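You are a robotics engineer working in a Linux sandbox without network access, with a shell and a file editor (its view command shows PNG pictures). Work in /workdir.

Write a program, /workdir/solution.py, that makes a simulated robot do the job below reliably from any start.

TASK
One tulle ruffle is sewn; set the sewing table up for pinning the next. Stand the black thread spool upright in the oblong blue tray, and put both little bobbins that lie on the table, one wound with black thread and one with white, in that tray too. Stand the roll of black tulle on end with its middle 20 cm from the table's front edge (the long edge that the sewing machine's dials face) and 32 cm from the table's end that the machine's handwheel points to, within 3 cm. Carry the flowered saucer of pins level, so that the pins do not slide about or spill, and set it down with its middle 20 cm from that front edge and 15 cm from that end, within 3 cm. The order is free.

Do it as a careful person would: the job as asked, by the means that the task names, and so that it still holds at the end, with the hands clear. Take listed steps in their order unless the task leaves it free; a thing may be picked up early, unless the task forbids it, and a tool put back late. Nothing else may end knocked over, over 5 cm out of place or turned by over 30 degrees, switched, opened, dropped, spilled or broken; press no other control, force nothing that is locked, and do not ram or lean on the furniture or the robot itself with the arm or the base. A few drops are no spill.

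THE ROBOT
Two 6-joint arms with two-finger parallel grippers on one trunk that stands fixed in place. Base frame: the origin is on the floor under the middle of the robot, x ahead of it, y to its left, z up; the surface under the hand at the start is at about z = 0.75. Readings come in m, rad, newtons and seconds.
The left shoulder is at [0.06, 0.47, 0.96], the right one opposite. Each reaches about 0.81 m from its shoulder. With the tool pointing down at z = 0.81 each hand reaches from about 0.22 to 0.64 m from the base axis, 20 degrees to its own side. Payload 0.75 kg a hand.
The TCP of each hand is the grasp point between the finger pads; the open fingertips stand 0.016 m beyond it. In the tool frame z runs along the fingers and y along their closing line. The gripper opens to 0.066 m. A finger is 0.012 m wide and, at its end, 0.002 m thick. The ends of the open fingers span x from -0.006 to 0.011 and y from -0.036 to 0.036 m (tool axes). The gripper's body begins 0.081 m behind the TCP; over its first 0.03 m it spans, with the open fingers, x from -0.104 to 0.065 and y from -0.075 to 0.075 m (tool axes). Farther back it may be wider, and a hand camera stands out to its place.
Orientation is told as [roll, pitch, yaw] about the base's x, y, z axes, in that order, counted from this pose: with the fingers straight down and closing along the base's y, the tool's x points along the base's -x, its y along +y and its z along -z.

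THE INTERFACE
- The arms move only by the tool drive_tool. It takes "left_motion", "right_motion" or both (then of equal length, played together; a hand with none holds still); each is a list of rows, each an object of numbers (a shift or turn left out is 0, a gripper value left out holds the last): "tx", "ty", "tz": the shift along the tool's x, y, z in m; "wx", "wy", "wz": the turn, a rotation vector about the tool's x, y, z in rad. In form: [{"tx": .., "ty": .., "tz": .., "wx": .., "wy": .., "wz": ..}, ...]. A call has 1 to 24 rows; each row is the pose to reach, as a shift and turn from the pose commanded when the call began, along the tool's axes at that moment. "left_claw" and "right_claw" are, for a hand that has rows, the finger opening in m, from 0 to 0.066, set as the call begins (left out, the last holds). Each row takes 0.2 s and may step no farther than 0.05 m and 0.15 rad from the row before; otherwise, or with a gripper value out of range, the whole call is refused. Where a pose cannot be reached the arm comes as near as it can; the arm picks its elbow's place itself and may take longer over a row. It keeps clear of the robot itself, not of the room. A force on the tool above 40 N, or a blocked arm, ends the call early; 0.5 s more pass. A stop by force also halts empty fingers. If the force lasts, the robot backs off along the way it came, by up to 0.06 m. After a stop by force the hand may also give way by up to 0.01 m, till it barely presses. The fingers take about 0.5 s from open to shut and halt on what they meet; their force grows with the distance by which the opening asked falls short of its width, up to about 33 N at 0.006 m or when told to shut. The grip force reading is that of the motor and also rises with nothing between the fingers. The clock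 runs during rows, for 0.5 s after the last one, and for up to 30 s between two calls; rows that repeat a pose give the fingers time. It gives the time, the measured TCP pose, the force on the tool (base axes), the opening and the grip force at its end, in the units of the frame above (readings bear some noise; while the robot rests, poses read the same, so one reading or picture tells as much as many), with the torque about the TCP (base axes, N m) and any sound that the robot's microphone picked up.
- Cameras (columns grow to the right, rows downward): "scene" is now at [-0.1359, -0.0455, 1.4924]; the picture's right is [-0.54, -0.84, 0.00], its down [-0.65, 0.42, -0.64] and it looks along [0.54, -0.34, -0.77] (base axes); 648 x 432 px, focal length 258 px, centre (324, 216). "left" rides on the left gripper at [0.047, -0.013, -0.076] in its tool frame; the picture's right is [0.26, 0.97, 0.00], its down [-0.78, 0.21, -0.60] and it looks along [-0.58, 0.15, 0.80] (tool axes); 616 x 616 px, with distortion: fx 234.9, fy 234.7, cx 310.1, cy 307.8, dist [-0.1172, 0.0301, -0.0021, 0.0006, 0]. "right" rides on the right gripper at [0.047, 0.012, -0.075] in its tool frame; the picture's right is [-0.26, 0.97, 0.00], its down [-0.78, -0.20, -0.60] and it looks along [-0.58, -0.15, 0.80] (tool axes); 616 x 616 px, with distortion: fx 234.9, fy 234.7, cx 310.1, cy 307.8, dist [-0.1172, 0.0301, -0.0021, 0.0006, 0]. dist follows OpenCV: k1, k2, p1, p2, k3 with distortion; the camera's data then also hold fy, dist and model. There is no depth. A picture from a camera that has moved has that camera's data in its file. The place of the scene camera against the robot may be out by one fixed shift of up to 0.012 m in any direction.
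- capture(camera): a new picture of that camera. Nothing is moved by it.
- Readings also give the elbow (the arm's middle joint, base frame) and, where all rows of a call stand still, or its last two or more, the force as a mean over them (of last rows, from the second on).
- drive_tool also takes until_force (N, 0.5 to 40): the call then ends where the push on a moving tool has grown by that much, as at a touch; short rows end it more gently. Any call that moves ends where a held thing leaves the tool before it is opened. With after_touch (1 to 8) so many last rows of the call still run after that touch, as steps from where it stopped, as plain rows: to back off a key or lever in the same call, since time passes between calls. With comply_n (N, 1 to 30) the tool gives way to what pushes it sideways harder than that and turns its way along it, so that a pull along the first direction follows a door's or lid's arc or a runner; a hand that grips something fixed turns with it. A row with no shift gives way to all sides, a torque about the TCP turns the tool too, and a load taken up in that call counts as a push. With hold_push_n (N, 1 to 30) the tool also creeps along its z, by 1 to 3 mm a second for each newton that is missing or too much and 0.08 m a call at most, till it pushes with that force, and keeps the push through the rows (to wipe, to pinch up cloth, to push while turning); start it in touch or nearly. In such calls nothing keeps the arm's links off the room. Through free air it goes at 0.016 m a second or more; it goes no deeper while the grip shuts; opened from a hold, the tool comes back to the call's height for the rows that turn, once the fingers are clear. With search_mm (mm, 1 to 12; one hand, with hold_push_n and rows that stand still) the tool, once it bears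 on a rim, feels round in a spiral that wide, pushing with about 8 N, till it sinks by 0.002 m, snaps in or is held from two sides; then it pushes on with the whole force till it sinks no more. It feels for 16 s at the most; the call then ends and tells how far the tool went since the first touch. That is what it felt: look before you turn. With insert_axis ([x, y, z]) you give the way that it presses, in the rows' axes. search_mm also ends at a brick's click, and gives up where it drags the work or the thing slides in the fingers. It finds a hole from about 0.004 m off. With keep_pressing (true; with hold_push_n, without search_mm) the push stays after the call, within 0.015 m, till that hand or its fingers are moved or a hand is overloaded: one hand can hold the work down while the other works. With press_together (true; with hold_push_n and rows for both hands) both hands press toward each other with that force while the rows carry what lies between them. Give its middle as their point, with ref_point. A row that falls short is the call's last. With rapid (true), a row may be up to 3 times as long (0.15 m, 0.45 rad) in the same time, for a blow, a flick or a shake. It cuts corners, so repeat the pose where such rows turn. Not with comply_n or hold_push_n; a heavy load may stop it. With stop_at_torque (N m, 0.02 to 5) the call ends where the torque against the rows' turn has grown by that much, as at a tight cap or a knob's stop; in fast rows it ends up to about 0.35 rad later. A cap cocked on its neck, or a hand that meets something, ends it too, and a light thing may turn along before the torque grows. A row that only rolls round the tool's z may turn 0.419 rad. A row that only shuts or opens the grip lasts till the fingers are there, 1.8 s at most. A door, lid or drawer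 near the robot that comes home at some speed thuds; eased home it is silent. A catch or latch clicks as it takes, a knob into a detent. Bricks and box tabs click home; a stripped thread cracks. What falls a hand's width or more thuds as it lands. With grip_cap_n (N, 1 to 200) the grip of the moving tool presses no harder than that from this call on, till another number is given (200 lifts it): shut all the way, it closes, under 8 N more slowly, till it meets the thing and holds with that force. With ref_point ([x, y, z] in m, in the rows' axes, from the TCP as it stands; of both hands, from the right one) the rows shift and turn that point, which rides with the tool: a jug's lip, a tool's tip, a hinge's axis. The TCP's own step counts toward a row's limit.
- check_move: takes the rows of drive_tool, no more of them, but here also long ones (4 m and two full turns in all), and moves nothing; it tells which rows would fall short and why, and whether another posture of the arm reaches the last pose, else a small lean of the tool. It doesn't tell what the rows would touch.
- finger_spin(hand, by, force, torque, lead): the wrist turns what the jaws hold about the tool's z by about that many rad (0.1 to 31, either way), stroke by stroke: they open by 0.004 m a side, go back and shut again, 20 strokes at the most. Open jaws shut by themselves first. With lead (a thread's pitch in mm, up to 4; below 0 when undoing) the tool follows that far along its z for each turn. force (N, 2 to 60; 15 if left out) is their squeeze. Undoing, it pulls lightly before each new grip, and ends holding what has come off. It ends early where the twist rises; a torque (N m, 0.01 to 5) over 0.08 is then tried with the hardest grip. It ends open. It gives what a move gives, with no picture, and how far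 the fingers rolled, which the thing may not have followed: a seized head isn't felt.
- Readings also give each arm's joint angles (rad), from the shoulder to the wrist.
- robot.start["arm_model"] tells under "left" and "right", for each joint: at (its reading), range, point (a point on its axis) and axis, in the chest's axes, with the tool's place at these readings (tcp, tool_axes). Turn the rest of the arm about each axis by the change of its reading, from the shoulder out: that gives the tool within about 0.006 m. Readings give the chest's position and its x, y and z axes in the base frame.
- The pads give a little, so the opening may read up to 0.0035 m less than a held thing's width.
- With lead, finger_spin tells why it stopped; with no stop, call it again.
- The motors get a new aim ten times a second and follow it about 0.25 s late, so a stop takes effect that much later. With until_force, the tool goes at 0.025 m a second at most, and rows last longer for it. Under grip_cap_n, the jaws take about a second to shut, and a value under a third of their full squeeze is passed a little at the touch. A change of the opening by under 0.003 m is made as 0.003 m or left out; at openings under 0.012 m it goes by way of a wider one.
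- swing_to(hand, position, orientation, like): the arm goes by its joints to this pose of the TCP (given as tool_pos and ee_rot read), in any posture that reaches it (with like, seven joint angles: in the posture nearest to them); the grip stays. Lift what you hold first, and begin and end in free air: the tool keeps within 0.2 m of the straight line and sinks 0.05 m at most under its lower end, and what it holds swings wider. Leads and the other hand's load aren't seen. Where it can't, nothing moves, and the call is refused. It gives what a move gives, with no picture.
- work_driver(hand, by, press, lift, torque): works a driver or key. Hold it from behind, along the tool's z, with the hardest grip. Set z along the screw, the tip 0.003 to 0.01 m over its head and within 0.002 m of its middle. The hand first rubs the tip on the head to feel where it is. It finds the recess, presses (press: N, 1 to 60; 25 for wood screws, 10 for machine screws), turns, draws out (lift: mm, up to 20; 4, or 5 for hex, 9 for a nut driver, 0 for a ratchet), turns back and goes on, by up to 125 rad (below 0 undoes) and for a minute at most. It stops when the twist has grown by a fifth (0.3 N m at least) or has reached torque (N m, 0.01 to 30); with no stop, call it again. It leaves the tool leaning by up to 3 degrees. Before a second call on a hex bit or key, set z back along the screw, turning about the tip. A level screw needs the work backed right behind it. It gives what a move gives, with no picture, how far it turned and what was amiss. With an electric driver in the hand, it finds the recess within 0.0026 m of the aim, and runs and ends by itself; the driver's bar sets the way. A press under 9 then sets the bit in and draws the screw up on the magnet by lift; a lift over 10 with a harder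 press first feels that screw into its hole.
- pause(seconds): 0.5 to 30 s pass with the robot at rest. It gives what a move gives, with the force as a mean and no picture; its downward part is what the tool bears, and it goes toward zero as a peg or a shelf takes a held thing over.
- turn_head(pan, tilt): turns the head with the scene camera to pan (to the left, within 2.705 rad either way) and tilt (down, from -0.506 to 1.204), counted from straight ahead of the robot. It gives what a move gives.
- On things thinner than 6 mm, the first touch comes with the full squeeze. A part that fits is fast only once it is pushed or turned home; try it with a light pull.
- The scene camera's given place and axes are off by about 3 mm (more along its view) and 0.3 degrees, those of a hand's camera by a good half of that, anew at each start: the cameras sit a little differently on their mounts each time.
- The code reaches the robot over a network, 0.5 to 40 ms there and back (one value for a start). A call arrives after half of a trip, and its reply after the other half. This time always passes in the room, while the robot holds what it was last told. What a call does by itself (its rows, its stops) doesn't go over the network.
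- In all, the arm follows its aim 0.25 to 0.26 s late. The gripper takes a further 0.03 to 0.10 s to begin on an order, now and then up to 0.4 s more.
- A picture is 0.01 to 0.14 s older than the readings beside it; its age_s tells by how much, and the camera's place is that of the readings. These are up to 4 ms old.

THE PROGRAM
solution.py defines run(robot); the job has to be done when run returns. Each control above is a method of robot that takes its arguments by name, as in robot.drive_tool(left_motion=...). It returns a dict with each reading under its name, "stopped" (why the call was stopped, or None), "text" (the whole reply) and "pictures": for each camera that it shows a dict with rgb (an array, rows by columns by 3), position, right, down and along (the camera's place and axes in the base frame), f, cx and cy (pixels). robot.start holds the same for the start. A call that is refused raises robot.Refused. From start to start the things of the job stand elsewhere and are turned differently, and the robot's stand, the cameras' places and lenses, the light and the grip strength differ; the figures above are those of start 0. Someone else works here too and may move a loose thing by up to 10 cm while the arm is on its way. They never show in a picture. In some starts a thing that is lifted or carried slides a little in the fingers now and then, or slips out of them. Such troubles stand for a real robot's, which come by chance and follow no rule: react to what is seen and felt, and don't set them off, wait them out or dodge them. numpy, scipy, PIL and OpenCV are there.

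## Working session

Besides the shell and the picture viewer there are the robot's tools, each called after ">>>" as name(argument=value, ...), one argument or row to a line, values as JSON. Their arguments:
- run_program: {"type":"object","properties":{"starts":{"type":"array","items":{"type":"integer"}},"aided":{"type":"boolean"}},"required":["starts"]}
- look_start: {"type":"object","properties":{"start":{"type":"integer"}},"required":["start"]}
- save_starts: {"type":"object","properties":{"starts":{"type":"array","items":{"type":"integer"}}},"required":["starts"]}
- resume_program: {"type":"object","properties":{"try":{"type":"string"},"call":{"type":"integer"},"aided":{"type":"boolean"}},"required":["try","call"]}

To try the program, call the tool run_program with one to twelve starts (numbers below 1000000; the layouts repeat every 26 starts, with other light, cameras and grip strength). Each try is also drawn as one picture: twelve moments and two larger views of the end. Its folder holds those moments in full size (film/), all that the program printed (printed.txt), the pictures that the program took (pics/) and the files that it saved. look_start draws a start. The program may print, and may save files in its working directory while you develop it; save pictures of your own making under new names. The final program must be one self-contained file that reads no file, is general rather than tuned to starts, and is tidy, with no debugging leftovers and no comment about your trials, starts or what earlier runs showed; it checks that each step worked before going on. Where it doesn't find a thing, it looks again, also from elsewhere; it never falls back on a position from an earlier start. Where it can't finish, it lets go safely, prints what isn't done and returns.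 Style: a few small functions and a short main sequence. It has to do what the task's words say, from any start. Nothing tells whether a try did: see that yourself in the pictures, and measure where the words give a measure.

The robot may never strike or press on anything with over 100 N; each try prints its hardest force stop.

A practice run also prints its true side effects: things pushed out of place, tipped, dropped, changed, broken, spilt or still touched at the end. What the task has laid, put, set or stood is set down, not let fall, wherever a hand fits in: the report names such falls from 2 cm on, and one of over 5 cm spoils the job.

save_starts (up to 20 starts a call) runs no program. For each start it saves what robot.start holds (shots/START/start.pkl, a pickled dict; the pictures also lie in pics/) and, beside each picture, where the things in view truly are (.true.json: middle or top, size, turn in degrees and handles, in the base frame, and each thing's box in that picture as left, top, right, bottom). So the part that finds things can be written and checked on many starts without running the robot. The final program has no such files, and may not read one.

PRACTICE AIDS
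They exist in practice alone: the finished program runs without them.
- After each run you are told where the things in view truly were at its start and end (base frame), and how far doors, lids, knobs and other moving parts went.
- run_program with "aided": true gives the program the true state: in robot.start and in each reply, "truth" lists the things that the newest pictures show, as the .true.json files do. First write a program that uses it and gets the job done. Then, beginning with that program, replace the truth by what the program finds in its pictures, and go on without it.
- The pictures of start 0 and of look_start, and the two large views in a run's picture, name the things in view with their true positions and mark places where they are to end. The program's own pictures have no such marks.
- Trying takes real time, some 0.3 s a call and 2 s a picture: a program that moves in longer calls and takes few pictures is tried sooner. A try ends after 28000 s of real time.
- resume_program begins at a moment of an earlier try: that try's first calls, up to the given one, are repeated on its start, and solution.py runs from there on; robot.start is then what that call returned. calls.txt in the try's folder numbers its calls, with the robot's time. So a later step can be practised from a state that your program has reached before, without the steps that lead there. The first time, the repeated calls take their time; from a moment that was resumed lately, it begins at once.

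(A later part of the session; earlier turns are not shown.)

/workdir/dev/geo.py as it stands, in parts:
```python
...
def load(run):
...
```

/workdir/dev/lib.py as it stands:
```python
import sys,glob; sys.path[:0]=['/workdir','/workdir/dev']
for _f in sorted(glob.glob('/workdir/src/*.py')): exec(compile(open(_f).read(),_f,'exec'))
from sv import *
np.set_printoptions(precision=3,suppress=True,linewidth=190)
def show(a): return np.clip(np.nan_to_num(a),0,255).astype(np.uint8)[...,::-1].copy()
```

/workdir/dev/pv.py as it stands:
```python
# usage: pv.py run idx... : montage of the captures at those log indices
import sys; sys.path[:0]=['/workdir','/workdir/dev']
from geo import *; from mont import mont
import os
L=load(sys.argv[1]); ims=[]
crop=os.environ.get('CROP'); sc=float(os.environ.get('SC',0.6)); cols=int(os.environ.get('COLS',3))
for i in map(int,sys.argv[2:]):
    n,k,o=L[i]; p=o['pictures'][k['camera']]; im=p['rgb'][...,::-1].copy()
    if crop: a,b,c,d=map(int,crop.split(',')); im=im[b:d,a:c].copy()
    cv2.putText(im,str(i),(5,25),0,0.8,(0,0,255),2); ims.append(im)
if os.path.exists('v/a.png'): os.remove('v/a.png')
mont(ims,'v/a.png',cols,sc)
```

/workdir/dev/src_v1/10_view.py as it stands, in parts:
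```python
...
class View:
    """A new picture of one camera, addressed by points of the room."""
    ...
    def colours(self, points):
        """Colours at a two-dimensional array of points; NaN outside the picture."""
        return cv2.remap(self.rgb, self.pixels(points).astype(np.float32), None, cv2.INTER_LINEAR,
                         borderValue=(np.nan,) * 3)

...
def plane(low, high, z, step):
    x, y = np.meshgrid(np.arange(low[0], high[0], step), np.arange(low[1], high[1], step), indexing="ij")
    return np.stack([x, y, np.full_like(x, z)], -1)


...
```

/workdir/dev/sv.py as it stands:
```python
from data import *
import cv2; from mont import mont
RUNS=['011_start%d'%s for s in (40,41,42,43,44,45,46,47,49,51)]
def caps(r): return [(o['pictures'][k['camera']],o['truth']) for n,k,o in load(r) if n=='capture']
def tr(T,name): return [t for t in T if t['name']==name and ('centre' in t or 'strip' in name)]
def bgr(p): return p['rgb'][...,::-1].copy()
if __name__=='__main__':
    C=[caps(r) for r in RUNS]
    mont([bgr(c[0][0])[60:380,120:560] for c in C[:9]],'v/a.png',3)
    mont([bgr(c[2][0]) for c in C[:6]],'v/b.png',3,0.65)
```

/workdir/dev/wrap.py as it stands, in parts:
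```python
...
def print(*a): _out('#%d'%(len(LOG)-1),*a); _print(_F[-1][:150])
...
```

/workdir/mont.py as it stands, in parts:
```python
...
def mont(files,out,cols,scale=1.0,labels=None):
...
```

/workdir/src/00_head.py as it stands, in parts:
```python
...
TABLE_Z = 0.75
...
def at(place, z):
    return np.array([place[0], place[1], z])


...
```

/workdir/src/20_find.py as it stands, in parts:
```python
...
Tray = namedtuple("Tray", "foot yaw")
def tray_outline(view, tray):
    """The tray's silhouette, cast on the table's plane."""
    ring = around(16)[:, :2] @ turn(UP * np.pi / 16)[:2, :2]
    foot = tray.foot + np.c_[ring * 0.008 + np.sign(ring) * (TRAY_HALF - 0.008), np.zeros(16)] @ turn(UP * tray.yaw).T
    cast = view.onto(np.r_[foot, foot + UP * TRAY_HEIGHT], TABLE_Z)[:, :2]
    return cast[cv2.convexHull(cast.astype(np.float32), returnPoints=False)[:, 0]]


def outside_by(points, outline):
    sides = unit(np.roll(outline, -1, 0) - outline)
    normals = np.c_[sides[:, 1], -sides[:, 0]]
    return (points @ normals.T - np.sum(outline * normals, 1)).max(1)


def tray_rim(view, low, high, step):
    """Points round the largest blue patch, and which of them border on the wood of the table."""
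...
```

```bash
                options.append((100 * max(0.012 - gap, 0) + 3 * max(0.6 - bend.min(), 0) + 3 * max(bend.max() - 1.7, 0)
                                + 0.02 * len(options), first, last))
    way = np.linspace(start.centre, goal.centre, 30)
    if not options or gaps(way, blocks, 0.1).min() < SIZES["saucer"][0] + 0.005:
        raise Setback("there is no way for the saucer")
    return min(options)[1:]


def take_saucer(table, arm, heading):
    """Come up to the saucer's rim, looking anew at each step, and pinch it. Returns the rim as it was seen."""
    saucer = Circle(table.saucer, UP, 1)
    for back, rise, slack in ((0.08, 0.04, 0.02), (0.045, 0, 0.004), (0, 0, 0.003)):
        for _ in range(3):
            pos, rot = rim_pose(saucer, heading, RIM_PITCH, back)
            arm.glide(pos + UP * rise, rot, 0.02 if rise else 0.008)
            seen = trace_saucer(capture(table.robot, arm.side), saucer.centre, saucer.normal)
            if seen.share < 0.55 or seen.normal[2] < 0.98 or length(seen.centre - saucer.centre) > (0.04 if rise else 0.012):
                raise Setback("the saucer is not where it was")
            saucer = seen
            if length(rim_pose(saucer, heading, RIM_PITCH, back)[0] + UP * rise - arm.pos) < slack:
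                break
    arm.fingers(0.0, 4, grip_cap_n=10)
    arm.fingers(0.0, 2, grip_cap_n=200)
    return saucer


def held_saucer(table, arm, held):
    """The saucer's rim in the tool's axes, seen anew; it was last seen as `held`."""
    if not 0.0012 < arm.width < 0.008:
        raise Setback("the saucer is not in the fingers")
    seen = trace_saucer(capture(table.robot, arm.side), arm.pos + arm.rot @ held.centre, arm.rot @ held.normal)
    return Circle((seen.centre - arm.pos) @ arm.rot, seen.normal @ arm.rot, seen.share) if seen.share > 0.55 else held


def level_pose(held, centre, vertical, heading):
    """The pose that holds the saucer level with its rim's middle at `centre`."""
    rot = tool_axes(heading, np.pi / 2 - RIM_SLOPE, np.pi / 2)
    rot = turn(np.cross(rot @ held.normal, vertical)) @ rot
    return centre - rot @ held.centre, rot


def carry_saucer(table, arm, saucer, goal, headings):
    """Lift the saucer a little and carry it in short legs, levelling it after each; then lower it on the goal."""
    pos, rot = rim_pose(saucer, headings[0], RIM_SLOPE)
    held, end = Circle((saucer.centre - pos) @ rot, saucer.normal @ rot, 1), at(goal, TABLE_Z + SIZES["saucer"][1])
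    shape = hand_points(0.003)
    for share in np.linspace(0, 1, 2 + int(length(end - saucer.centre) / 0.13)):
        heading = np.interp(share, (0, 1), headings)
        pos, rot = level_pose(held, saucer.centre + (end - saucer.centre) * share + UP * 0.018, saucer.normal, heading)
        arm.glide(pos + UP * max(TABLE_Z + 0.012 - (pos + shape @ rot.T)[:, 2].min(), 0), rot, 0.011 if share else 0.004)
        held = held_saucer(table, arm, held)
    pos, rot = level_pose(held, end, saucer.normal, headings[1])
    arm.glide(pos, turn(along(headings[1] + np.pi / 2) * (RIM_PITCH - RIM_SLOPE)) @ rot, 0.004)


def leave_saucer(table, arm):
    """Open the fingers where the saucer is borne by the table, draw them off its rim and park."""
    if 0.0012 < arm.width < 0.008 and arm.pos[2] > TABLE_Z + 0.03:
        arm.glide(at(arm.pos, TABLE_Z + 0.026), step=0.004)
    if arm.pos[2] < TABLE_Z + 0.1:
        arm.fingers(RIM_OPENING / 2, 3)
        arm.fingers(RIM_OPENING, 3)
        arm.glide(arm.pos - 0.05 * arm.rot[:, 2], step=0.008)
    arm.glide(at(arm.pos, 0.97), step=0.03)
    table.park(arm, swing=True)


def place_saucer(table):
    """True if the saucer is at its place; else take it there."""
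    seen, goal, arm = survey(table, lambda: table.saucer), table.place(0.2, 0.15), table.arms["right"]
    if seen is None:
        raise Setback("the saucer was not found")
    if length((seen - goal)[:2]) < NEAR_ENOUGH:
        return True
    headings = saucer_headings(table, arm, seen, goal)
    pos, rot = rim_pose(Circle(seen, UP, 1), headings[0], RIM_PITCH, 0.08)
    arm.fingers(RIM_OPENING, 2)
    arm.swing(at(pos, 0.97), rot)
    try:
        saucer = take_saucer(table, arm, headings[0])
        carry_saucer(table, arm, saucer, hand_goal(goal, seen, saucer.centre), headings)
    finally:
        leave_saucer(table, arm)
    return False
E
cat > src/90_main.py <<'E'


# ---------------------------------------------------------------- the job

def recover(table):
    """Set down whatever is held and take the hands up."""
    for arm in table.arms.values():
        if arm.load and holds(arm):
            kind = arm.load.kind
            top = set_on_table(table, arm, free_places(table, kind, arm.pos, 0.09))
            if kind == "roll":
                table.roll = top
            else:
                table.loose.append(Thing(kind, top, None))
        elif arm.load:
            let_go(arm)
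        elif arm.pos[2] < TABLE_Z + 0.1:
            arm.glide(at(arm.pos, TABLE_Z + 0.11), step=0.012)


def persist(table, step):
    """Repeat a step till it finds its work done, recovering from setbacks. Returns how many goes that took, or None."""
    setbacks = 0
    for goes in range(1, 16):
        try:
            recover(table)
            if step(table):
                return goes
        except (Setback, table.robot.Refused) as setback:
            print("Setback:", setback)
            setbacks += 1
            if setbacks > 6:
                break
    return None


def run(robot):
    table = Table(robot)
    for arm in table.arms.values():
        table.park(arm, swing=True)
    steps = {"bobbins and spool into the tray": fill_tray, "roll to its place": place_roll, "saucer to its place": place_saucer}
    goes = dict.fromkeys(steps)
    if persist(table, find_corner):
        for _ in range(3):
            goes = {name: persist(table, step) for name, step in steps.items()}
            if set(goes.values()) <= {1, None}:
                break
    for arm in table.arms.values():
        table.park(arm)
    for name in steps:
        if not goes[name]:
            print("Not done:", name)
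E
python3 - <<'E'
s=open('/workdir/src/30_arm.py').read()
a=s.index('    def swing'); b=s.index('    def fingers')
s=s[:a]+'''    def swing(self, pos, rot):
        """Go by the joints to a pose."""
        q = self.posture(pos, rot)
        if q is None:
            raise Setback(f"the pose is out of the {self.side} arm's reach")
        self.edge = np.zeros(6)
        angles = Rotation.from_matrix(rot @ TOOL_DOWN).as_euler("xyz")
        self.arrive(self.robot.swing_to(hand=self.side, position=pos.tolist(), orientation=angles.tolist(),
                                        like=np.insert(q, 2, 0.0).tolist()), q)

'''+s[b:]
s=s.replace("self.aim, self.edge = self.q, np.zeros(6)\n\n    def read","self.aim, self.edge, self.load = self.q, np.zeros(6), None\n\n    def read")
open('/workdir/src/30_arm.py','w').write(s)
E
cat > dev/hooks.py <<'E'
def _mm(a): return np.round(np.array(a)*1e3).astype(int)
def _wrap(name,fmt):
    f=globals()[name]
    def g(*a,**k):
        n=len(LOG); r=f(*a,**k)
        try:
            s=fmt(r,*a,**k)
            if s: _out('#%d-%d %s %s'%(n,len(LOG)-1,name,s))
        except Exception as e: _out('hook',name,repr(e))
        return r
    globals()[name]=g
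_N={'bobbin':'wound bobbin','spool':'thread spool','roll':'tulle roll','saucer':'flowered saucer','tray':'bobbin tray'}
def _near(kind,p):
    T=[t for t in truth(_N[kind]) if 'foot_top_z' in t]
    return min(T,key=lambda t:length(np.array(t['centre'][:2])-p[:2])) if T else None
def _d(kind,p):
    t=_near(kind,p)
    if t is None: return ''
    c=np.array([*t['centre'][:2],t['centre'][2]+(SIZES[kind][1]/2 if kind!='tray' else -0.008)])
    return 'e%s%s'%(_mm(p-c),'T%d'%t['tilt'] if t['tilt'] else '')
_look=Table.look
def _look2(table,arm):
    s=_look(table,arm)
    _out('#%d look %s tcp%s tray %s | %s | in %s'%(len(LOG)-1,arm.side[0],_mm(arm.pos),s.tray and '%s%s'%(_mm(s.tray.foot),_d('tray',s.tray.foot)),' '.join('%s%s%s%s'%(t.kind[0],{True:'K',False:'Y',None:''}[t.black],_mm(t.top),_d(t.kind,t.top)) for t in s.loose),' '.join('%s%s'%(t.kind[0],_mm(t.top)) for t in s.inside)))
    return s
Table.look=_look2
_wrap('plan_transfer',lambda r,table,kind,*a:r and '%s %s h%.0f l%.0f c%.1f'%(kind,r[0].side,np.degrees(r[1].heading),np.degrees(r[1].lean),r[1].cost))
_wrap('put_stance',lambda r,table,arm,*a,**k:arm.load and r and 'h%.0f c%.1f pos%s'%(np.degrees(r.heading),r.cost,_mm(r.pos)))
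_wrap('pick_up',lambda r,table,arm,*a:'w%.4f top%s tcp%s'%(arm.width,_mm(arm.load.top),_mm(arm.pos)))
_wrap('measure_load',lambda r,arm,*a:'w%.4f top%s %s'%(arm.width,_mm(arm.load.top),_d(arm.load.kind,arm.pos+arm.rot@arm.load.top)))
_wrap('lower',lambda r,arm,pos,rot:'off%s'%_mm(arm.pos-pos))
_wrap('find_corner',lambda r,table:'%s %.1f'%(_mm(table.corner[0]),np.degrees(table.corner[1]))+''.join(' e%s'%_mm(table.corner[0]-t['top']+[0.14,0.818,0]) for t in truth('sewing table front strip')[:1]))
_wrap('survey',lambda r,table,need:' '.join('%s %s'%(k,None if p is None else '%s%s'%(_mm(p),_d(k,p))) for k,p in (('roll',table.roll),('saucer',table.saucer),('tray',table.tray and table.tray.foot))))
_wrap('find_roll',lambda r,*a:'None' if r is None else '%s%s %.2f'%(_mm(r.centre),_d('roll',r.centre),r.share))
_wrap('trace_saucer',lambda r,view,*a:view.rgb.shape[0]>500 and '%s%s n%s %.2f'%(_mm(r.centre),_d('saucer',r.centre),np.degrees(r.normal[:2]).round(1),r.share))
_wrap('held_saucer',lambda r,table,arm,*a:'w%.4f c%s pitch %.1f'%(arm.width,_mm(r.centre),np.degrees(math.asin(-r.normal[2]))))
_wrap('saucer_headings',lambda r,*a:str(np.degrees(r)))
E
python3 - <<'E'
s=open('/workdir/dev/wrap.py').read()
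s=s.replace("LOG=[]\n","LOG=[]; _F=[]; _print=print\ndef _out(*a): _F.append(' '.join(map(str,a)))\ndef print(*a): _out('#%d'%(len(LOG)-1),*a); _print(_F[-1][:150])\n")
s=s.replace("    except Exception: traceback.print_exc(); print(traceback.format_exc())\n","    except Exception: _out(traceback.format_exc()); _print(traceback.format_exc()[-600:])\n")
s=s.replace("        pickle.dump(LOG","        open('trace.txt','w').write('\\n'.join(_F)+'\\n')\n        pickle.dump(LOG")
open('/workdir/dev/wrap.py','w').write(s)
E
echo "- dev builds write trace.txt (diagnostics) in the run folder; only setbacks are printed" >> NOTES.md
./build.sh dev; cat > dev/t14.py <<'E'
from lib import *
import json,time,pickle
class R: pass
def layout(s):
    T={}
    for cn in ('left','right','scene'):
        for t in json.load(open(f'/workdir/shots/{s}/pics/000_{cn}.true.json'))['things']: T[(t['name'],tuple(t.get('centre',t.get('top',[]))))]=t
    return list(T.values())
for s in range(26):
    r=R(); r.start=pickle.load(open(f'shots/{s}/start.pkl','rb')); tb=Table(r); T=layout(s)
    top=lambda t: np.array([*t['centre'][:2],t['foot_top_z'][1]])
    st=tr(T,'sewing table front strip')[0]['top']; tb.corner=np.array([st[0]-.14,st[1]-.818,.75]),0
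    t=tr(T,'bobbin tray'); t=t[0] if t else [x for x in T if x['name']=='bobbin tray'][0]
    tb.tray=Tray(at(t.get('centre',t.get('top')),.75),math.radians(t['yaw'])); tb.roll=top(tr(T,'tulle roll')[0]); tb.saucer=top(tr(T,'flowered saucer')[0])
    tb.loose=[Thing('bobbin',top(t),None) for t in tr(T,'wound bobbin')]+[Thing('spool',top(t),t['yaw']!=-90) for t in tr(T,'thread spool')]
    out=[]; t0=time.time()
    f=lambda p:'%s h%d l%d c%.1f'%(p[0].side[0],np.degrees(p[1].heading),np.degrees(p[1].lean),p[1].cost) if p else 'NONE'
    for th in [t for t in tb.loose if t.black is not False]:
        p=plan_transfer(tb,th.kind,th.top,tray_places(tb,th.kind)); o=f(p)
        if not p:
            pl=free_places(tb,th.kind,RELAY,0.09,but=th.top); p=plan_transfer(tb,th.kind,th.top,pl); o='relay '+f(p)
            if p:
                ld=planned_load(th.kind,p[1].lean); q=put_stance(tb,p[0],ld,*pl,p[1].lean,p[1].heading,but=th.top); tb.loose=[t for t in tb.loose if t is not th]
                th=th._replace(top=q.pos+tool_axes(q.heading,q.lean)@ld.top); tb.loose.append(th); p=plan_transfer(tb,th.kind,th.top,tray_places(tb,th.kind)); o+=' > '+f(p)
        tb.loose=[t for t in tb.loose if t is not th]
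        if p:
            ld=planned_load(th.kind,p[1].lean); q=put_stance(tb,p[0],ld,*tray_places(tb,th.kind),p[1].lean,p[1].heading); c=tb.to_tray(q.pos+tool_axes(q.heading,q.lean)@ld.top)
            tb.contents.append(th._replace(top=c)); o+=' %s c%.1f'%((c[:2]*1e3).round().astype(int),q.cost)
        out.append(o)
    out.append('ROLL '+f(plan_transfer(tb,'roll',tb.roll,free_places(tb,'roll',tb.place(.2,.32),.009,but=tb.roll)))); tb.roll=at(tb.place(.2,.32),.91)
    try: out.append(str(np.degrees(saucer_headings(tb,tb.arms['right'],tb.saucer,tb.place(.2,.15)))))
    except Setback as e: out.append(str(e))
    print(s,' | '.join(out),'%.0fs'%(time.time()-t0))
E
python3 dev/t14.py
```

```text
0 r h31 l16 c0.9 [ 12 -20] c5.9 | l h-105 l16 c2.4 [ 0 32] c4.3 | l h-14 l24 c2.0 [-8  4] c7.6 | ROLL r h-16 l16 c2.1 | [45. 75.] 3s
1 l h-21 l0 c0.0 [ 0 32] c2.0 | l h-37 l16 c1.0 [  0 -32] c2.7 | l h-12 l0 c0.0 [-8  0] c1.3 | ROLL r h-17 l8 c2.2 | [45. 75.] 3s
2 r h7 l-8 c0.3 [ 0 32] c3.4 | r h53 l8 c0.2 [  0 -32] c3.8 | l h-21 l8 c0.3 [8 0] c1.8 | ROLL r h-18 l8 c1.0 | [45. 75.] 5s
3 l h-17 l0 c0.1 [ 0 32] c1.9 | l h-46 l16 c2.9 [  0 -32] c2.8 | l h-12 l0 c0.0 [-8  0] c1.2 | ROLL r h-18 l8 c1.7 | [45. 75.] 3s
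4 r h36 l8 c0.2 [  0 -32] c2.1 | l h-42 l8 c0.5 [ 0 32] c2.2 | l h-12 l0 c0.0 [-8  0] c1.3 | ROLL r h-6 l16 c2.8 | [45. 75.] 3s
5 l h-16 l0 c0.1 [  0 -32] c2.0 | l h-16 l0 c0.1 [ 0 32] c2.1 | l h-9 l0 c0.0 [-8  0] c1.3 | ROLL r h-22 l8 c1.3 | [45. 75.] 3s
6 r h35 l8 c0.2 [  0 -32] c3.7 | r h111 l24 c2.2 [ 0 32] c6.4 | l h-10 l16 c0.9 [-8  0] c4.0 | ROLL r h-27 l8 c0.6 | [45. 75.] 2s
7 l h-80 l0 c0.8 [  0 -32] c2.2 | l h24 l-8 c1.1 [ 0 32] c4.0 | l h-10 l0 c0.0 [-8  0] c1.3 | ROLL r h6 l8 c0.2 | [45. 75.] 3s
8 r h45 l16 c0.9 [  0 -32] c3.4 | l h-25 l0 c0.1 [ 0 32] c2.4 | l h-14 l8 c0.3 [-8  0] c1.7 | ROLL r h-4 l8 c0.2 | [45. 75.] 3s
9 l h-36 l8 c0.6 [  0 -32] c2.1 | l h-133 l16 c6.2 [ 0 32] c3.3 | l h-20 l0 c0.0 [-8  0] c1.3 | ROLL r h24 l0 c0.0 | [45. 75.] 4s
10 r h99 l8 c0.3 [ 0 32] c4.6 | r h47 l24 c1.9 [  4 -28] c7.5 | l h-21 l0 c0.0 [-8  0] c2.8 | ROLL r h-25 l8 c0.9 | [45. 75.] 4s
11 l h-50 l16 c2.9 [ 0 32] c2.8 | l h-2 l0 c0.2 [  0 -32] c1.8 | l h-13 l0 c0.0 [8 0] c1.3 | ROLL r h-20 l8 c1.0 | [45. 75.] 3s
12 r h48 l16 c1.0 [  0 -32] c3.7 | l h-32 l8 c1.6 [ 0 32] c2.3 | l h-17 l0 c0.0 [-8  0] c1.3 | ROLL r h-23 l8 c0.6 | [45. 75.] 3s
13 r h49 l16 c0.9 [  0 -32] c7.2 | l h-18 l-8 c0.3 [ 0 32] c2.2 | l h-18 l0 c0.0 [-8  0] c1.3 | ROLL r h-19 l8 c1.5 | [45. 75.] 3s
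14 r h51 l8 c0.2 [  0 -32] c2.7 | r h50 l24 c2.3 [ 4 32] c4.9 | l h-21 l0 c0.0 [-8  0] c1.3 | ROLL r h-22 l8 c0.9 | [45. 75.] 3s
15 r h46 l8 c0.2 [ 12 -20] c5.4 | r h52 l8 c0.2 [12 20] c5.6 | l h-15 l0 c0.0 [-12   0] c4.0 | ROLL r h-13 l8 c0.3 | [45. 75.] 2s
16 l h-18 l-8 c0.3 [  0 -32] c2.1 | l h-38 l8 c0.5 [ 0 32] c2.1 | l h-21 l0 c0.0 [-8  0] c1.3 | ROLL r h8 l8 c0.2 | [60. 75.] 3s
17 l h-39 l8 c1.3 [  0 -32] c1.9 | l h-48 l24 c4.1 [ 8 20] c6.5 | l h-18 l0 c0.0 [-12  -4] c4.0 | ROLL r h-22 l8 c0.7 | [45. 75.] 3s
18 l h-40 l-8 c0.4 [ 0 32] c2.2 | l h25 l-8 c0.8 [  0 -32] c2.8 | l h-24 l0 c0.1 [-8  0] c1.2 | ROLL r h26 l0 c0.0 | [45. 75.] 3s
19 r h50 l8 c0.2 [ 12 -20] c4.4 | r h103 l8 c0.3 [12 20] c4.7 | l h-24 l0 c0.1 [-12   0] c4.5 | ROLL r h-17 l8 c1.5 | [45. 75.] 4s
20 l h-37 l8 c1.6 [  0 -32] c1.9 | l h-45 l16 c1.9 [ 8 20] c5.1 | l h-7 l0 c0.0 [-12  -4] c4.1 | ROLL r h-20 l8 c1.6 | [45. 75.] 3s
21 l h-64 l8 c0.8 [ 0 32] c2.3 | r h37 l8 c0.2 [ 12 -20] c4.7 | l h-19 l0 c0.0 [-12   0] c4.0 | ROLL r h-16 l8 c1.2 | [60. 75.] 4s
22 l h-53 l24 c4.2 [ 0 32] c4.8 | l h-2 l0 c0.1 [  0 -32] c2.0 | l h-16 l0 c0.0 [-8  0] c1.3 | ROLL r h-23 l8 c2.1 | [45. 75.] 2s
23 r h43 l16 c0.9 [ 0 32] c4.8 | l h-58 l16 c2.8 [  0 -32] c3.2 | l h-12 l8 c0.2 [8 0] c1.6 | ROLL r h-10 l0 c0.0 | [45. 75.] 3s
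24 r h47 l8 c0.2 [ 0 32] c2.0 | r h93 l16 c0.9 [  0 -32] c3.5 | l h-21 l0 c0.0 [8 0] c1.3 | ROLL r h-17 l8 c0.7 | [45. 75.] 4s
25 r h25 l-8 c0.3 [  8 -24] c8.3 | l h-6 l0 c0.1 [-4 16] c0.2 | ROLL r h18 l0 c0.0 | [45. 75.] 2s
```

>>> run_program(
  starts=[45],
  aided=true,
)

```text
start 45: the program ran to its end; ended at 577 s after 316 calls; force stops 0; side effects: none; picture: runs/014_start45/film.png
truly, at the start (base frame, m): thread spool middle [0.269, 0.107, 0.777], turned -7.0 degrees; bobbin tray top [0.328, 0.026, 0.752], turned -110.0 degrees; wound bobbin middle [0.38, -0.081, 0.756], turned 70.0 degrees; wound bobbin middle [0.258, -0.178, 0.756], turned -138.0 degrees; tulle roll middle [0.57, -0.304, 0.83], turned -115.0 degrees; sewing table front strip top [0.26, 0.298, 0.75], turned -90.0 degrees; flowered saucer middle [0.732, -0.278, 0.764], turned -90.0 degrees; bobbin tray middle [0.328, 0.026, 0.758], turned -110.0 degrees; gathered tulle ruffle middle [0.543, -0.029, 0.78], its own corners [[0.497, -0.117, 0.751], [0.504, 0.058, 0.786], [0.504, 0.068, 0.812], [0.496, -0.09, 0.816]], 44% lying open; thread spool middle [0.31, 0.248, 0.777], turned -90.0 degrees; speed slider middle [0.78, 0.005, 0.959], slid to 0.022 (shut 0.022, open 0.044); reverse lever middle [0.776, 0.061, 0.976], slid to -0.0 (shut 0.0, open 0.012); stitch length dial middle [0.773, -0.131, 0.971], turned to 60.0 degrees (shut 0.0, open 180.0); stitch pattern dial middle [0.772, -0.134, 0.873], turned to 0.0 degrees (shut 0.0, open 180.0)
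truly, at the end (base frame, m): thread spool middle [0.325, 0.012, 0.781], turned -38.0 degrees; bobbin tray top [0.33, 0.024, 0.752], turned -110.0 degrees; wound bobbin middle [0.317, 0.037, 0.76], turned 95.0 degrees; wound bobbin middle [0.354, 0.016, 0.76], turned 139.0 degrees; tulle roll middle [0.315, -0.204, 0.83], turned -100.0 degrees; sewing table front strip top [0.26, 0.298, 0.75], turned -90.0 degrees; flowered saucer middle [0.732, -0.278, 0.764], turned -90.0 degrees; thread spool middle [0.31, 0.248, 0.777], turned -90.0 degrees
truly, parts that move: speed slider slides from 22 (shut) to 44 (open) mm: 22 at the start, 22 to 22 on the way, 22 at the end; reverse lever slides from 0 (shut) to 12 (open) mm: -0 at the start, -0 to -0 on the way, -0 at the end; stitch length dial turns from 0 (shut) to 180 (open) degrees: 60 at the start, 60 to 60 on the way, 60 at the end; stitch pattern dial turns from 0 (shut) to 180 (open) degrees: 0 at the start, 0 to 0 on the way, 0 at the end; accessory drawer slides from 0 (shut) to 48 (open) mm: 0 at the start, 0 to 0 on the way, 0 at the end; power switch turns from -14 (shut) to 14 (open) degrees: 14 at the start, 14 to 14 on the way, 14 at the end; stitch width wheel turns from -50 (shut) to 50 (open) degrees: -0 at the start, -0 to -0 on the way, -0 at the end; thread tension wheel turns from -50 (shut) to 50 (open) degrees: -0 at the start, -0 to -0 on the way, -0 at the end
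#50 Setback: the tray was not seen well enough
#212 Setback: the saucer is not where it was
#219 Setback: the saucer is not where it was
#226 Setback: the saucer is not where it was
#233 Setback: the saucer is not where it was
#240 Setback: the saucer is not where it was
#247 Setback: the saucer is not where it was
#254 Setback: the saucer is not where it was
#271 Setback: the saucer is not where it was
#278 Setback: the saucer is not where it was
#285 Setback: the saucer is not where it was
#292 Setback: the saucer is not where it was
#299 Setback: the saucer is not where it was
#306 Setback: the saucer is not where it was
#316 Setback: the saucer is not where it was
#316 Not done: saucer to its place
```

```bash
cd /workdir && cut -c1-230 runs/014_start45/trace.txt | head -112
```

```text
#3-4 survey roll [ 576 -306  910]e[ 6 -2  0] saucer [ 738 -278  778]e[6 0 0] tray [336  27 750]
#3-8 find_corner [ 124 -528  750] 0.0 e[ 4 -8  0]
#10 look l tcp[309 221 949] tray None | sY[304 256 808]e[-6  8  3] sK[266 117 806]e[-3 10  2] sK[ 473 -154  746]e[ 204 -261  -59] | in 
#13 look r tcp[ 310 -204  949] tray None | b[387 -86 767]e[ 7 -5  5] | in 
#17 look l tcp[349  22 877] tray [326  34 750]e[-2  8  0] | sK[271 114 809]e[2 7 5] sY[ 571 -130  777]e[ 302 -237  -28] | in 
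#18-17 plan_transfer bobbin right h50 l16 c0.9
#24 look r tcp[390 -84 838] tray None | b[377 -83 762]e[-3 -2  0] | in 
#26 look r tcp[378 -81 793] tray None | b[374 -81 762]e[-6  0  0] | in 
#28 look r tcp[374 -79 771] tray None | b[373 -79 762]e[-7  2  0] | in 
#18-29 pick_up w0.0186 top[2 0 7] tcp[373 -80 769]
#31-30 put_stance h74 c4.9 pos[311  52 774]
#34 look r tcp[311  54 802] tray None |  | in 
#35-34 measure_load w0.0186 top[0 2 9] e[-4  1 -4]T2
#36 look r tcp[333  45 875] tray [331  22 750]e[ 3 -4  0] | sK[269 104 799]e[ 0 -3 -6] | in 
#37-36 put_stance h85 c3.9 pos[313  39 775]
#38 look r tcp[314  40 803] tray None |  | in 
#39-38 measure_load w0.0186 top[0 2 9] e[-4 -1 -4]T2
#40 look r tcp[326  36 876] tray [334  16 750]e[  6 -10   0] | sY[314 235 793]e[  4 -13 -12] | in 
#41-40 put_stance h85 c3.7 pos[317  33 775]
#42 look r tcp[318  35 803] tray None |  | in 
#43-42 measure_load w0.0186 top[0 2 9] e[-4 -1 -4]T2
#45 look r tcp[347  20 881] tray [333  28 750]e[5 2 0] |  | in 
#46-45 put_stance h85 c4.3 pos[316  45 775]
#48 look r tcp[317  45 799] tray None |  | in 
#49-48 measure_load w0.0186 top[1 2 9] e[-4 -1 -5]T2
#50 look r tcp[340  40 876] tray [331  22 750]e[ 3 -4  0] | sK[269 104 798]e[ 0 -3 -7] | in 
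#50 Setback: the tray was not seen well enough
#51-50 put_stance h60 c1.8 pos[341 -53 771]
#53-57 lower off[ 1  3 -3]
#63 look r tcp[340  33 882] tray [331  22 750]e[ 3 -4  0] | b[350 -52 765]e[ 3 -3  3] sK[269 104 798]e[ 0 -3 -6] | in 
#64-63 plan_transfer bobbin right h55 l8 c0.2
#67 look r tcp[352 -50 837] tray None | b[348 -53 763]e[ 1 -4  1] | in 
#69 look r tcp[350 -50 795] tray None | b[344 -50 762]e[-3 -1  0] | in 
#71 look r tcp[345 -47 790] tray None | b[344 -50 763]e[-3 -1  1] | in 
#73 look r tcp[346 -49 770] tray [319  21 750]e[-9 -5  0] | b[343 -49 762]e[-4  0  0] | in 
#64-74 pick_up w0.0186 top[4 0 6] tcp[347 -48 769]
#76-75 put_stance h-22 c4.7 pos[292  29 773]
#80 look r tcp[292  30 798] tray [338  26 750]e[10  0  0] |  | in 
#81-80 measure_load w0.0186 top[4 0 7] e[-1  5  0]T6
#81-80 put_stance h73 c6.3 pos[323  43 774]
#85 look r tcp[323  42 798] tray [329  25 750]e[ 1 -1  0] |  | in 
#86-85 measure_load w0.0186 top[3 2 9] e[-2 -1 -3]T2
#87-92 lower off[ 0  0 -4]
#98 look r tcp[337  38 882] tray [331  22 750]e[ 3 -4  0] | sK[269 104 798]e[ 0 -3 -6] | in b[ 9 17 14]
#102 look l tcp[310 219 950] tray None | sY[305 256 807]e[-5  8  2] sK[266 116 805]e[-3  9  0] | in 
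#105 look r tcp[ 307 -201  950] tray None |  | in 
#107 look r tcp[331 -20 949] tray None | sK[276 102 800]e[ 7 -5 -4] | in 
#109 look r tcp[ 440 -179  950] tray None |  | in 
#111 look r tcp[ 301 -100  950] tray None | sK[275  89 796]e[  6 -18  -9] sY[314 218 796]e[  4 -30  -9] | in 
#113 look r tcp[ 360 -360  951] tray None |  | in 
#116 look l tcp[401  84 950] tray None |  | in 
#118 look l tcp[301  20 949] tray None | b[ 255 -167  758]e[-3 11 -4] sK[269 116 808]e[0 9 3] | in 
#119-118 plan_transfer bobbin right h105 l8 c0.3
#125 look r tcp[ 254 -163  836] tray None | b[ 261 -185  762]e[ 3 -7  0] | in 
#127 look r tcp[ 260 -181  836] tray None | b[ 260 -185  761]e[ 2 -7 -1] | in 
#129 look r tcp[ 261 -183  793] tray None | b[ 257 -184  762]e[-1 -6  0] | in 
#131 look r tcp[ 255 -180  790] tray None | b[ 257 -183  762]e[-1 -5  0] | in 
#133 look r tcp[ 255 -180  770] tray None | b[ 255 -182  762]e[-3 -4  0] | in 
#119-134 pick_up w0.0186 top[3 0 7] tcp[ 254 -180  769]
#136-135 put_stance h25 c6.1 pos[357  19 773]
#140 look r tcp[358  21 800] tray [328  25 750]e[ 0 -1  0] |  | in b[10 18 13]
#141-140 measure_load w0.0186 top[2 1 8] e[-2  3  0]T5
#142-145 lower off[-1 -3  0]
#151 look r tcp[336  38 883] tray [333  21 750]e[ 4 -4  0] | sK[270 103 799]e[ 1 -4 -6] | in b[ 9 17 14] b[  0 -24  19]
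#152-151 plan_transfer spool left h-24 l8 c0.3
#156 look l tcp[273 101 879] tray [333  33 750]e[4 8 0] | sK[270 116 806]e[1 9 2] sY[309 254 807]e[-1  6  2] | in 
#158 look l tcp[274 112 836] tray None | sK[273 116 805]e[4 9 0] sY[311 255 806]e[1 7 2] | in 
#160 look l tcp[278 114 792] tray None | sK[275 116 804]e[6 9 0] | in 
#152-161 pick_up w0.0246 top[  1   0 -15] tcp[278 114 790]
#163-162 put_stance h-58 c6.9 pos[331  19 794]
#166 look l tcp[332  18 821] tray [332  32 750]e[3 7 0] |  | in b[ 8 15 16]
#167-166 measure_load w0.0246 top[  2   0 -16] e[4 7 1]T2
#168-171 lower off[ 2 -1  0]
#177 look l tcp[348  27 881] tray [327  32 750]e[-3  8  0] |  | in b[ 8 15 18] s[-12  -2  62]
#179 look l tcp[340  40 881] tray [326  33 750]e[-4  9  0] |  | in b[ 8 15 16] s[-12  -3  60]
#181 look l tcp[334  21 880] tray [326  30 750]e[-4  6  0] | sY[494 -88 824]e[ 169 -100   16] | in b[  1 -28  12] b[ 8 15 19] s[-12  -3  60]
#182-185 survey roll [ 576 -306  910]e[ 6 -2  0] saucer [ 738 -278  778]e[6 0 0] tray [326  30 750]
#186-185 plan_transfer roll right h-18 l8 c1.7
#189-188 find_roll [ 570 -306  910]e[ 0 -2  0] 1.00
#191-190 find_roll [ 568 -303  910]e[-2  1  0] 0.83
#193-192 find_roll None
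#186-193 pick_up w0.0252 top[  4  28 -11] tcp[ 564 -333  900]
#195-194 put_stance h-2 c0.3 pos[ 320 -234  899]
#197-201 lower off[1 0 0]
#204-205 survey roll [ 320 -204  910]e[5 0 0] saucer [ 737 -279  778]e[ 5 -1  0] tray [326  30 750]
#206-206 survey roll [ 320 -204  910]e[5 0 0] saucer [ 737 -279  778]e[ 5 -1  0] tray [326  30 750]
#207-206 saucer_headings [45. 75.]
#211-210 trace_saucer [ 610 -313  822]e[-122  -35   44] n[0. 0.] 0.00
#212 Setback: the saucer is not where it was
#213-213 survey roll [ 320 -204  910]e[5 0 0] saucer [ 737 -279  778]e[ 5 -1  0] tray [326  30 750]
#214-213 saucer_headings [45. 75.]
#218-217 trace_saucer [ 654 -303  805]e[-78 -25  27] n[-9.1 37.9] 0.21
#219 Setback: the saucer is not where it was
#220-220 survey roll [ 320 -204  910]e[5 0 0] saucer [ 737 -280  778]e[ 5 -2  0] tray [326  30 750]
#221-220 saucer_headings [45. 75.]
#225-224 trace_saucer [ 706 -278  787]e[-26   0   9] n[-8.3  8.4] 0.36
#226 Setback: the saucer is not where it was
#227-227 survey roll [ 320 -204  910]e[5 0 0] saucer [ 737 -280  778]e[ 5 -2  0] tray [326  30 750]
#228-227 saucer_headings [45. 75.]
#232-231 trace_saucer [ 700 -281  788]e[-32  -3  10] n[-0.7  8.8] 0.43
#233 Setback: the saucer is not where it was
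#234-234 survey roll [ 320 -204  910]e[5 0 0] saucer [ 737 -280  778]e[ 5 -2  0] tray [326  30 750]
#235-234 saucer_headings [45. 75.]
#239-238 trace_saucer [ 702 -280  792]e[-30  -2  14] n[-6.1  7.5] 0.50
#240 Setback: the saucer is not where it was
#241-241 survey roll [ 320 -204  910]e[5 0 0] saucer [ 737 -280  778]e[ 5 -2  0] tray [326  30 750]
#242-241 saucer_headings [45. 75.]
#246-245 trace_saucer [ 718 -267  775]e[-14  11  -3] n[-17.1   5.3] 0.28
#247 Setback: the saucer is not where it was
#248-248 survey roll [ 320 -204  910]e[5 0 0] saucer [ 737 -280  778]e[ 5 -2  0] tray [326  30 750]
#249-248 saucer_headings [45. 75.]
#253-252 trace_saucer [ 701 -281  788]e[-31  -3  10] n[-1.2  7.2] 0.47
```

```bash
cd /workdir && SC=0.52 COLS=4 python3 dev/pv.py 014_start45 13 105 107 111 34 48 210 224 10 17 177 192
```

```text
(no output)
```

View /workdir/v/a.png

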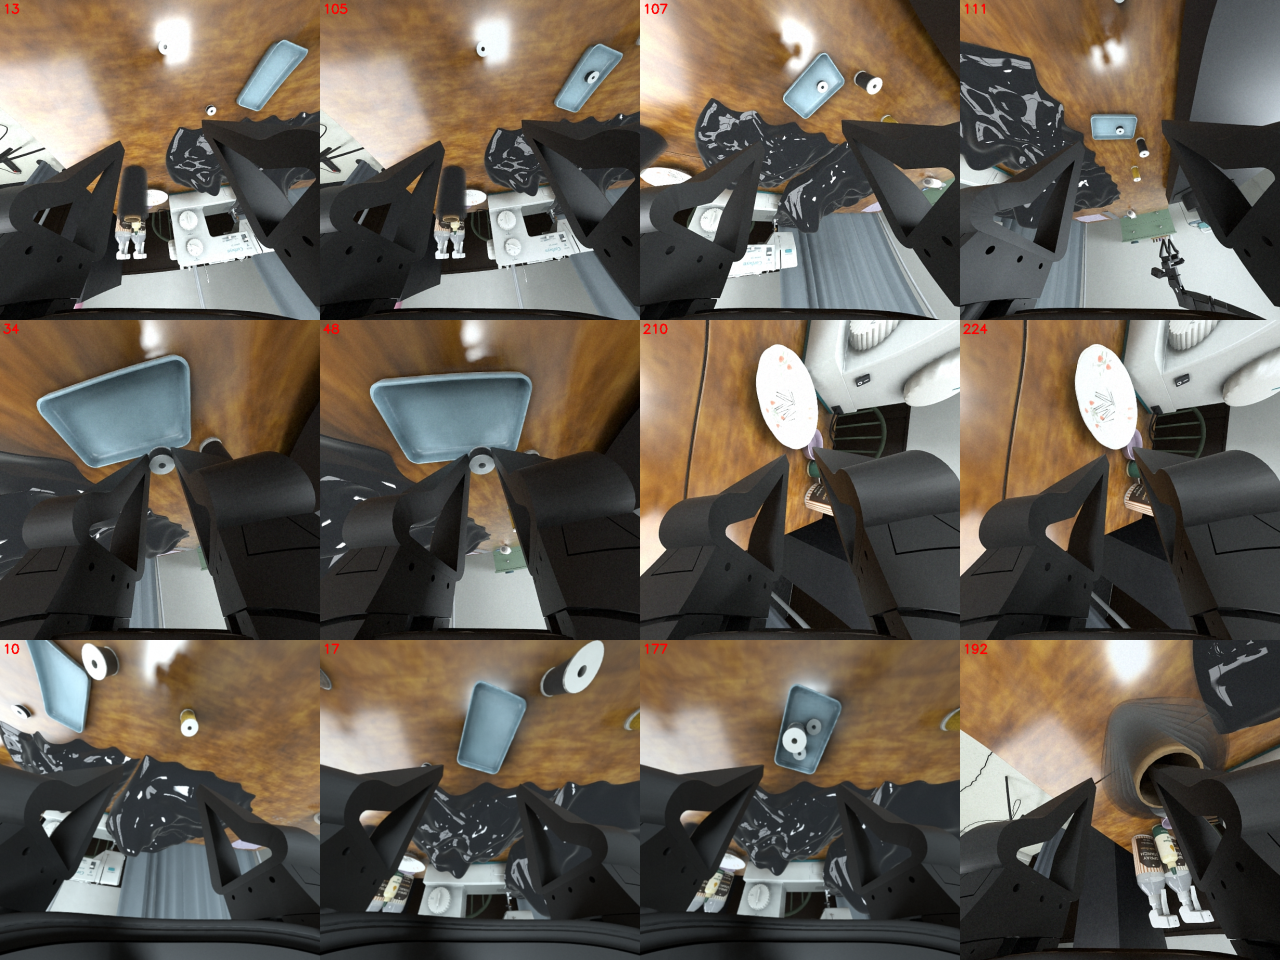

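```bash
cd /workdir && cat > dev/t12.py <<'E'
from lib import *
run=sys.argv[1]; L=load(run); ims=[]
for i in map(int,sys.argv[2:]):
    n,k,o=L[i]; s=k['camera']; v=View(o['pictures'][s]); t=[t for t in o['truth'] if t['name']=='bobbin tray'][0]; t0=Tray(at(t.get('centre',t.get('top')),.75),math.radians(t['yaw']))
    blur=(v.pos[2]-TABLE_Z)/220; step=np.clip(blur,.0006,.002); lo,hi=t0.foot[:2]-0.09,t0.foot[:2]+0.09
    pts,firm=tray_rim(v,lo,hi,step)
    def m(x,z=0): 
        out=outside_by(pts,tray_outline(v,Tray(at(x,.75+z),x[2])))+blur; return np.where(firm,out,np.maximum(out,0))
    x=least_squares(lambda x:m(x)/0.001,np.r_[t0.foot[:2],t0.yaw],loss='soft_l1').x
    x4=least_squares(lambda x:m(x,x[3])/0.001,np.r_[x,0],loss='soft_l1').x
    print(i,len(pts),firm.sum(),np.percentile(m(x),[5,25,50,75,95])*1e3,(x[:2]-t0.foot[:2])*1e3,(np.abs(m(x))<0.0035+blur).mean(),'z free',(x4[:2]-t0.foot[:2])*1e3,x4[3]*1e3,np.percentile(m(x4,x4[3]),[5,50,95])*1e3)
    im=show(v.colours(plane(lo,hi,.75,0.0005)))
    for p,f in zip(pts,firm): cv2.circle(im,tuple(((p-lo)/0.0005)[::-1].astype(int).tolist()),1,(0,0,255) if f else (0,255,255),-1)
    cv2.polylines(im,[((tray_outline(v,Tray(at(x,.75),x[2]))-lo)/0.0005*16)[:,::-1].astype(np.int32)],True,(0,255,0),1,cv2.LINE_AA,4); ims.append(im)
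import os; os.remove('v/a.png'); mont(ims,'v/a.png',4,0.9)
E
python3 dev/t12.py 014_start45 34 48 80 158
```

```text
34 638 316 [-14.928   0.      0.722  10.507  20.761] [ 2.733 13.325] 0.4592476489028213 z free [-2.885  6.09 ] 10.292712265154465 [-17.912   0.     16.495]
48 785 292 [-19.631   0.      0.      8.399  26.111] [ 3.929 18.203] 0.5770700636942675 z free [1.816 4.15 ] 14.840869683533146 [-25.99   0.    15.68]
80 183 78 [-0.847  0.     0.     0.043  0.768] [10.303  0.095] 0.9672131147540983 z free [-22.297  21.35 ] 24.353730824385337 [-0.704  0.     0.653]
158 249 132 [-17.754  -0.277   0.      0.167   0.955] [10.139  6.465] 0.8072289156626506 z free [16.616 -0.415] -17.722419529823842 [-11.606   0.      4.662]
```

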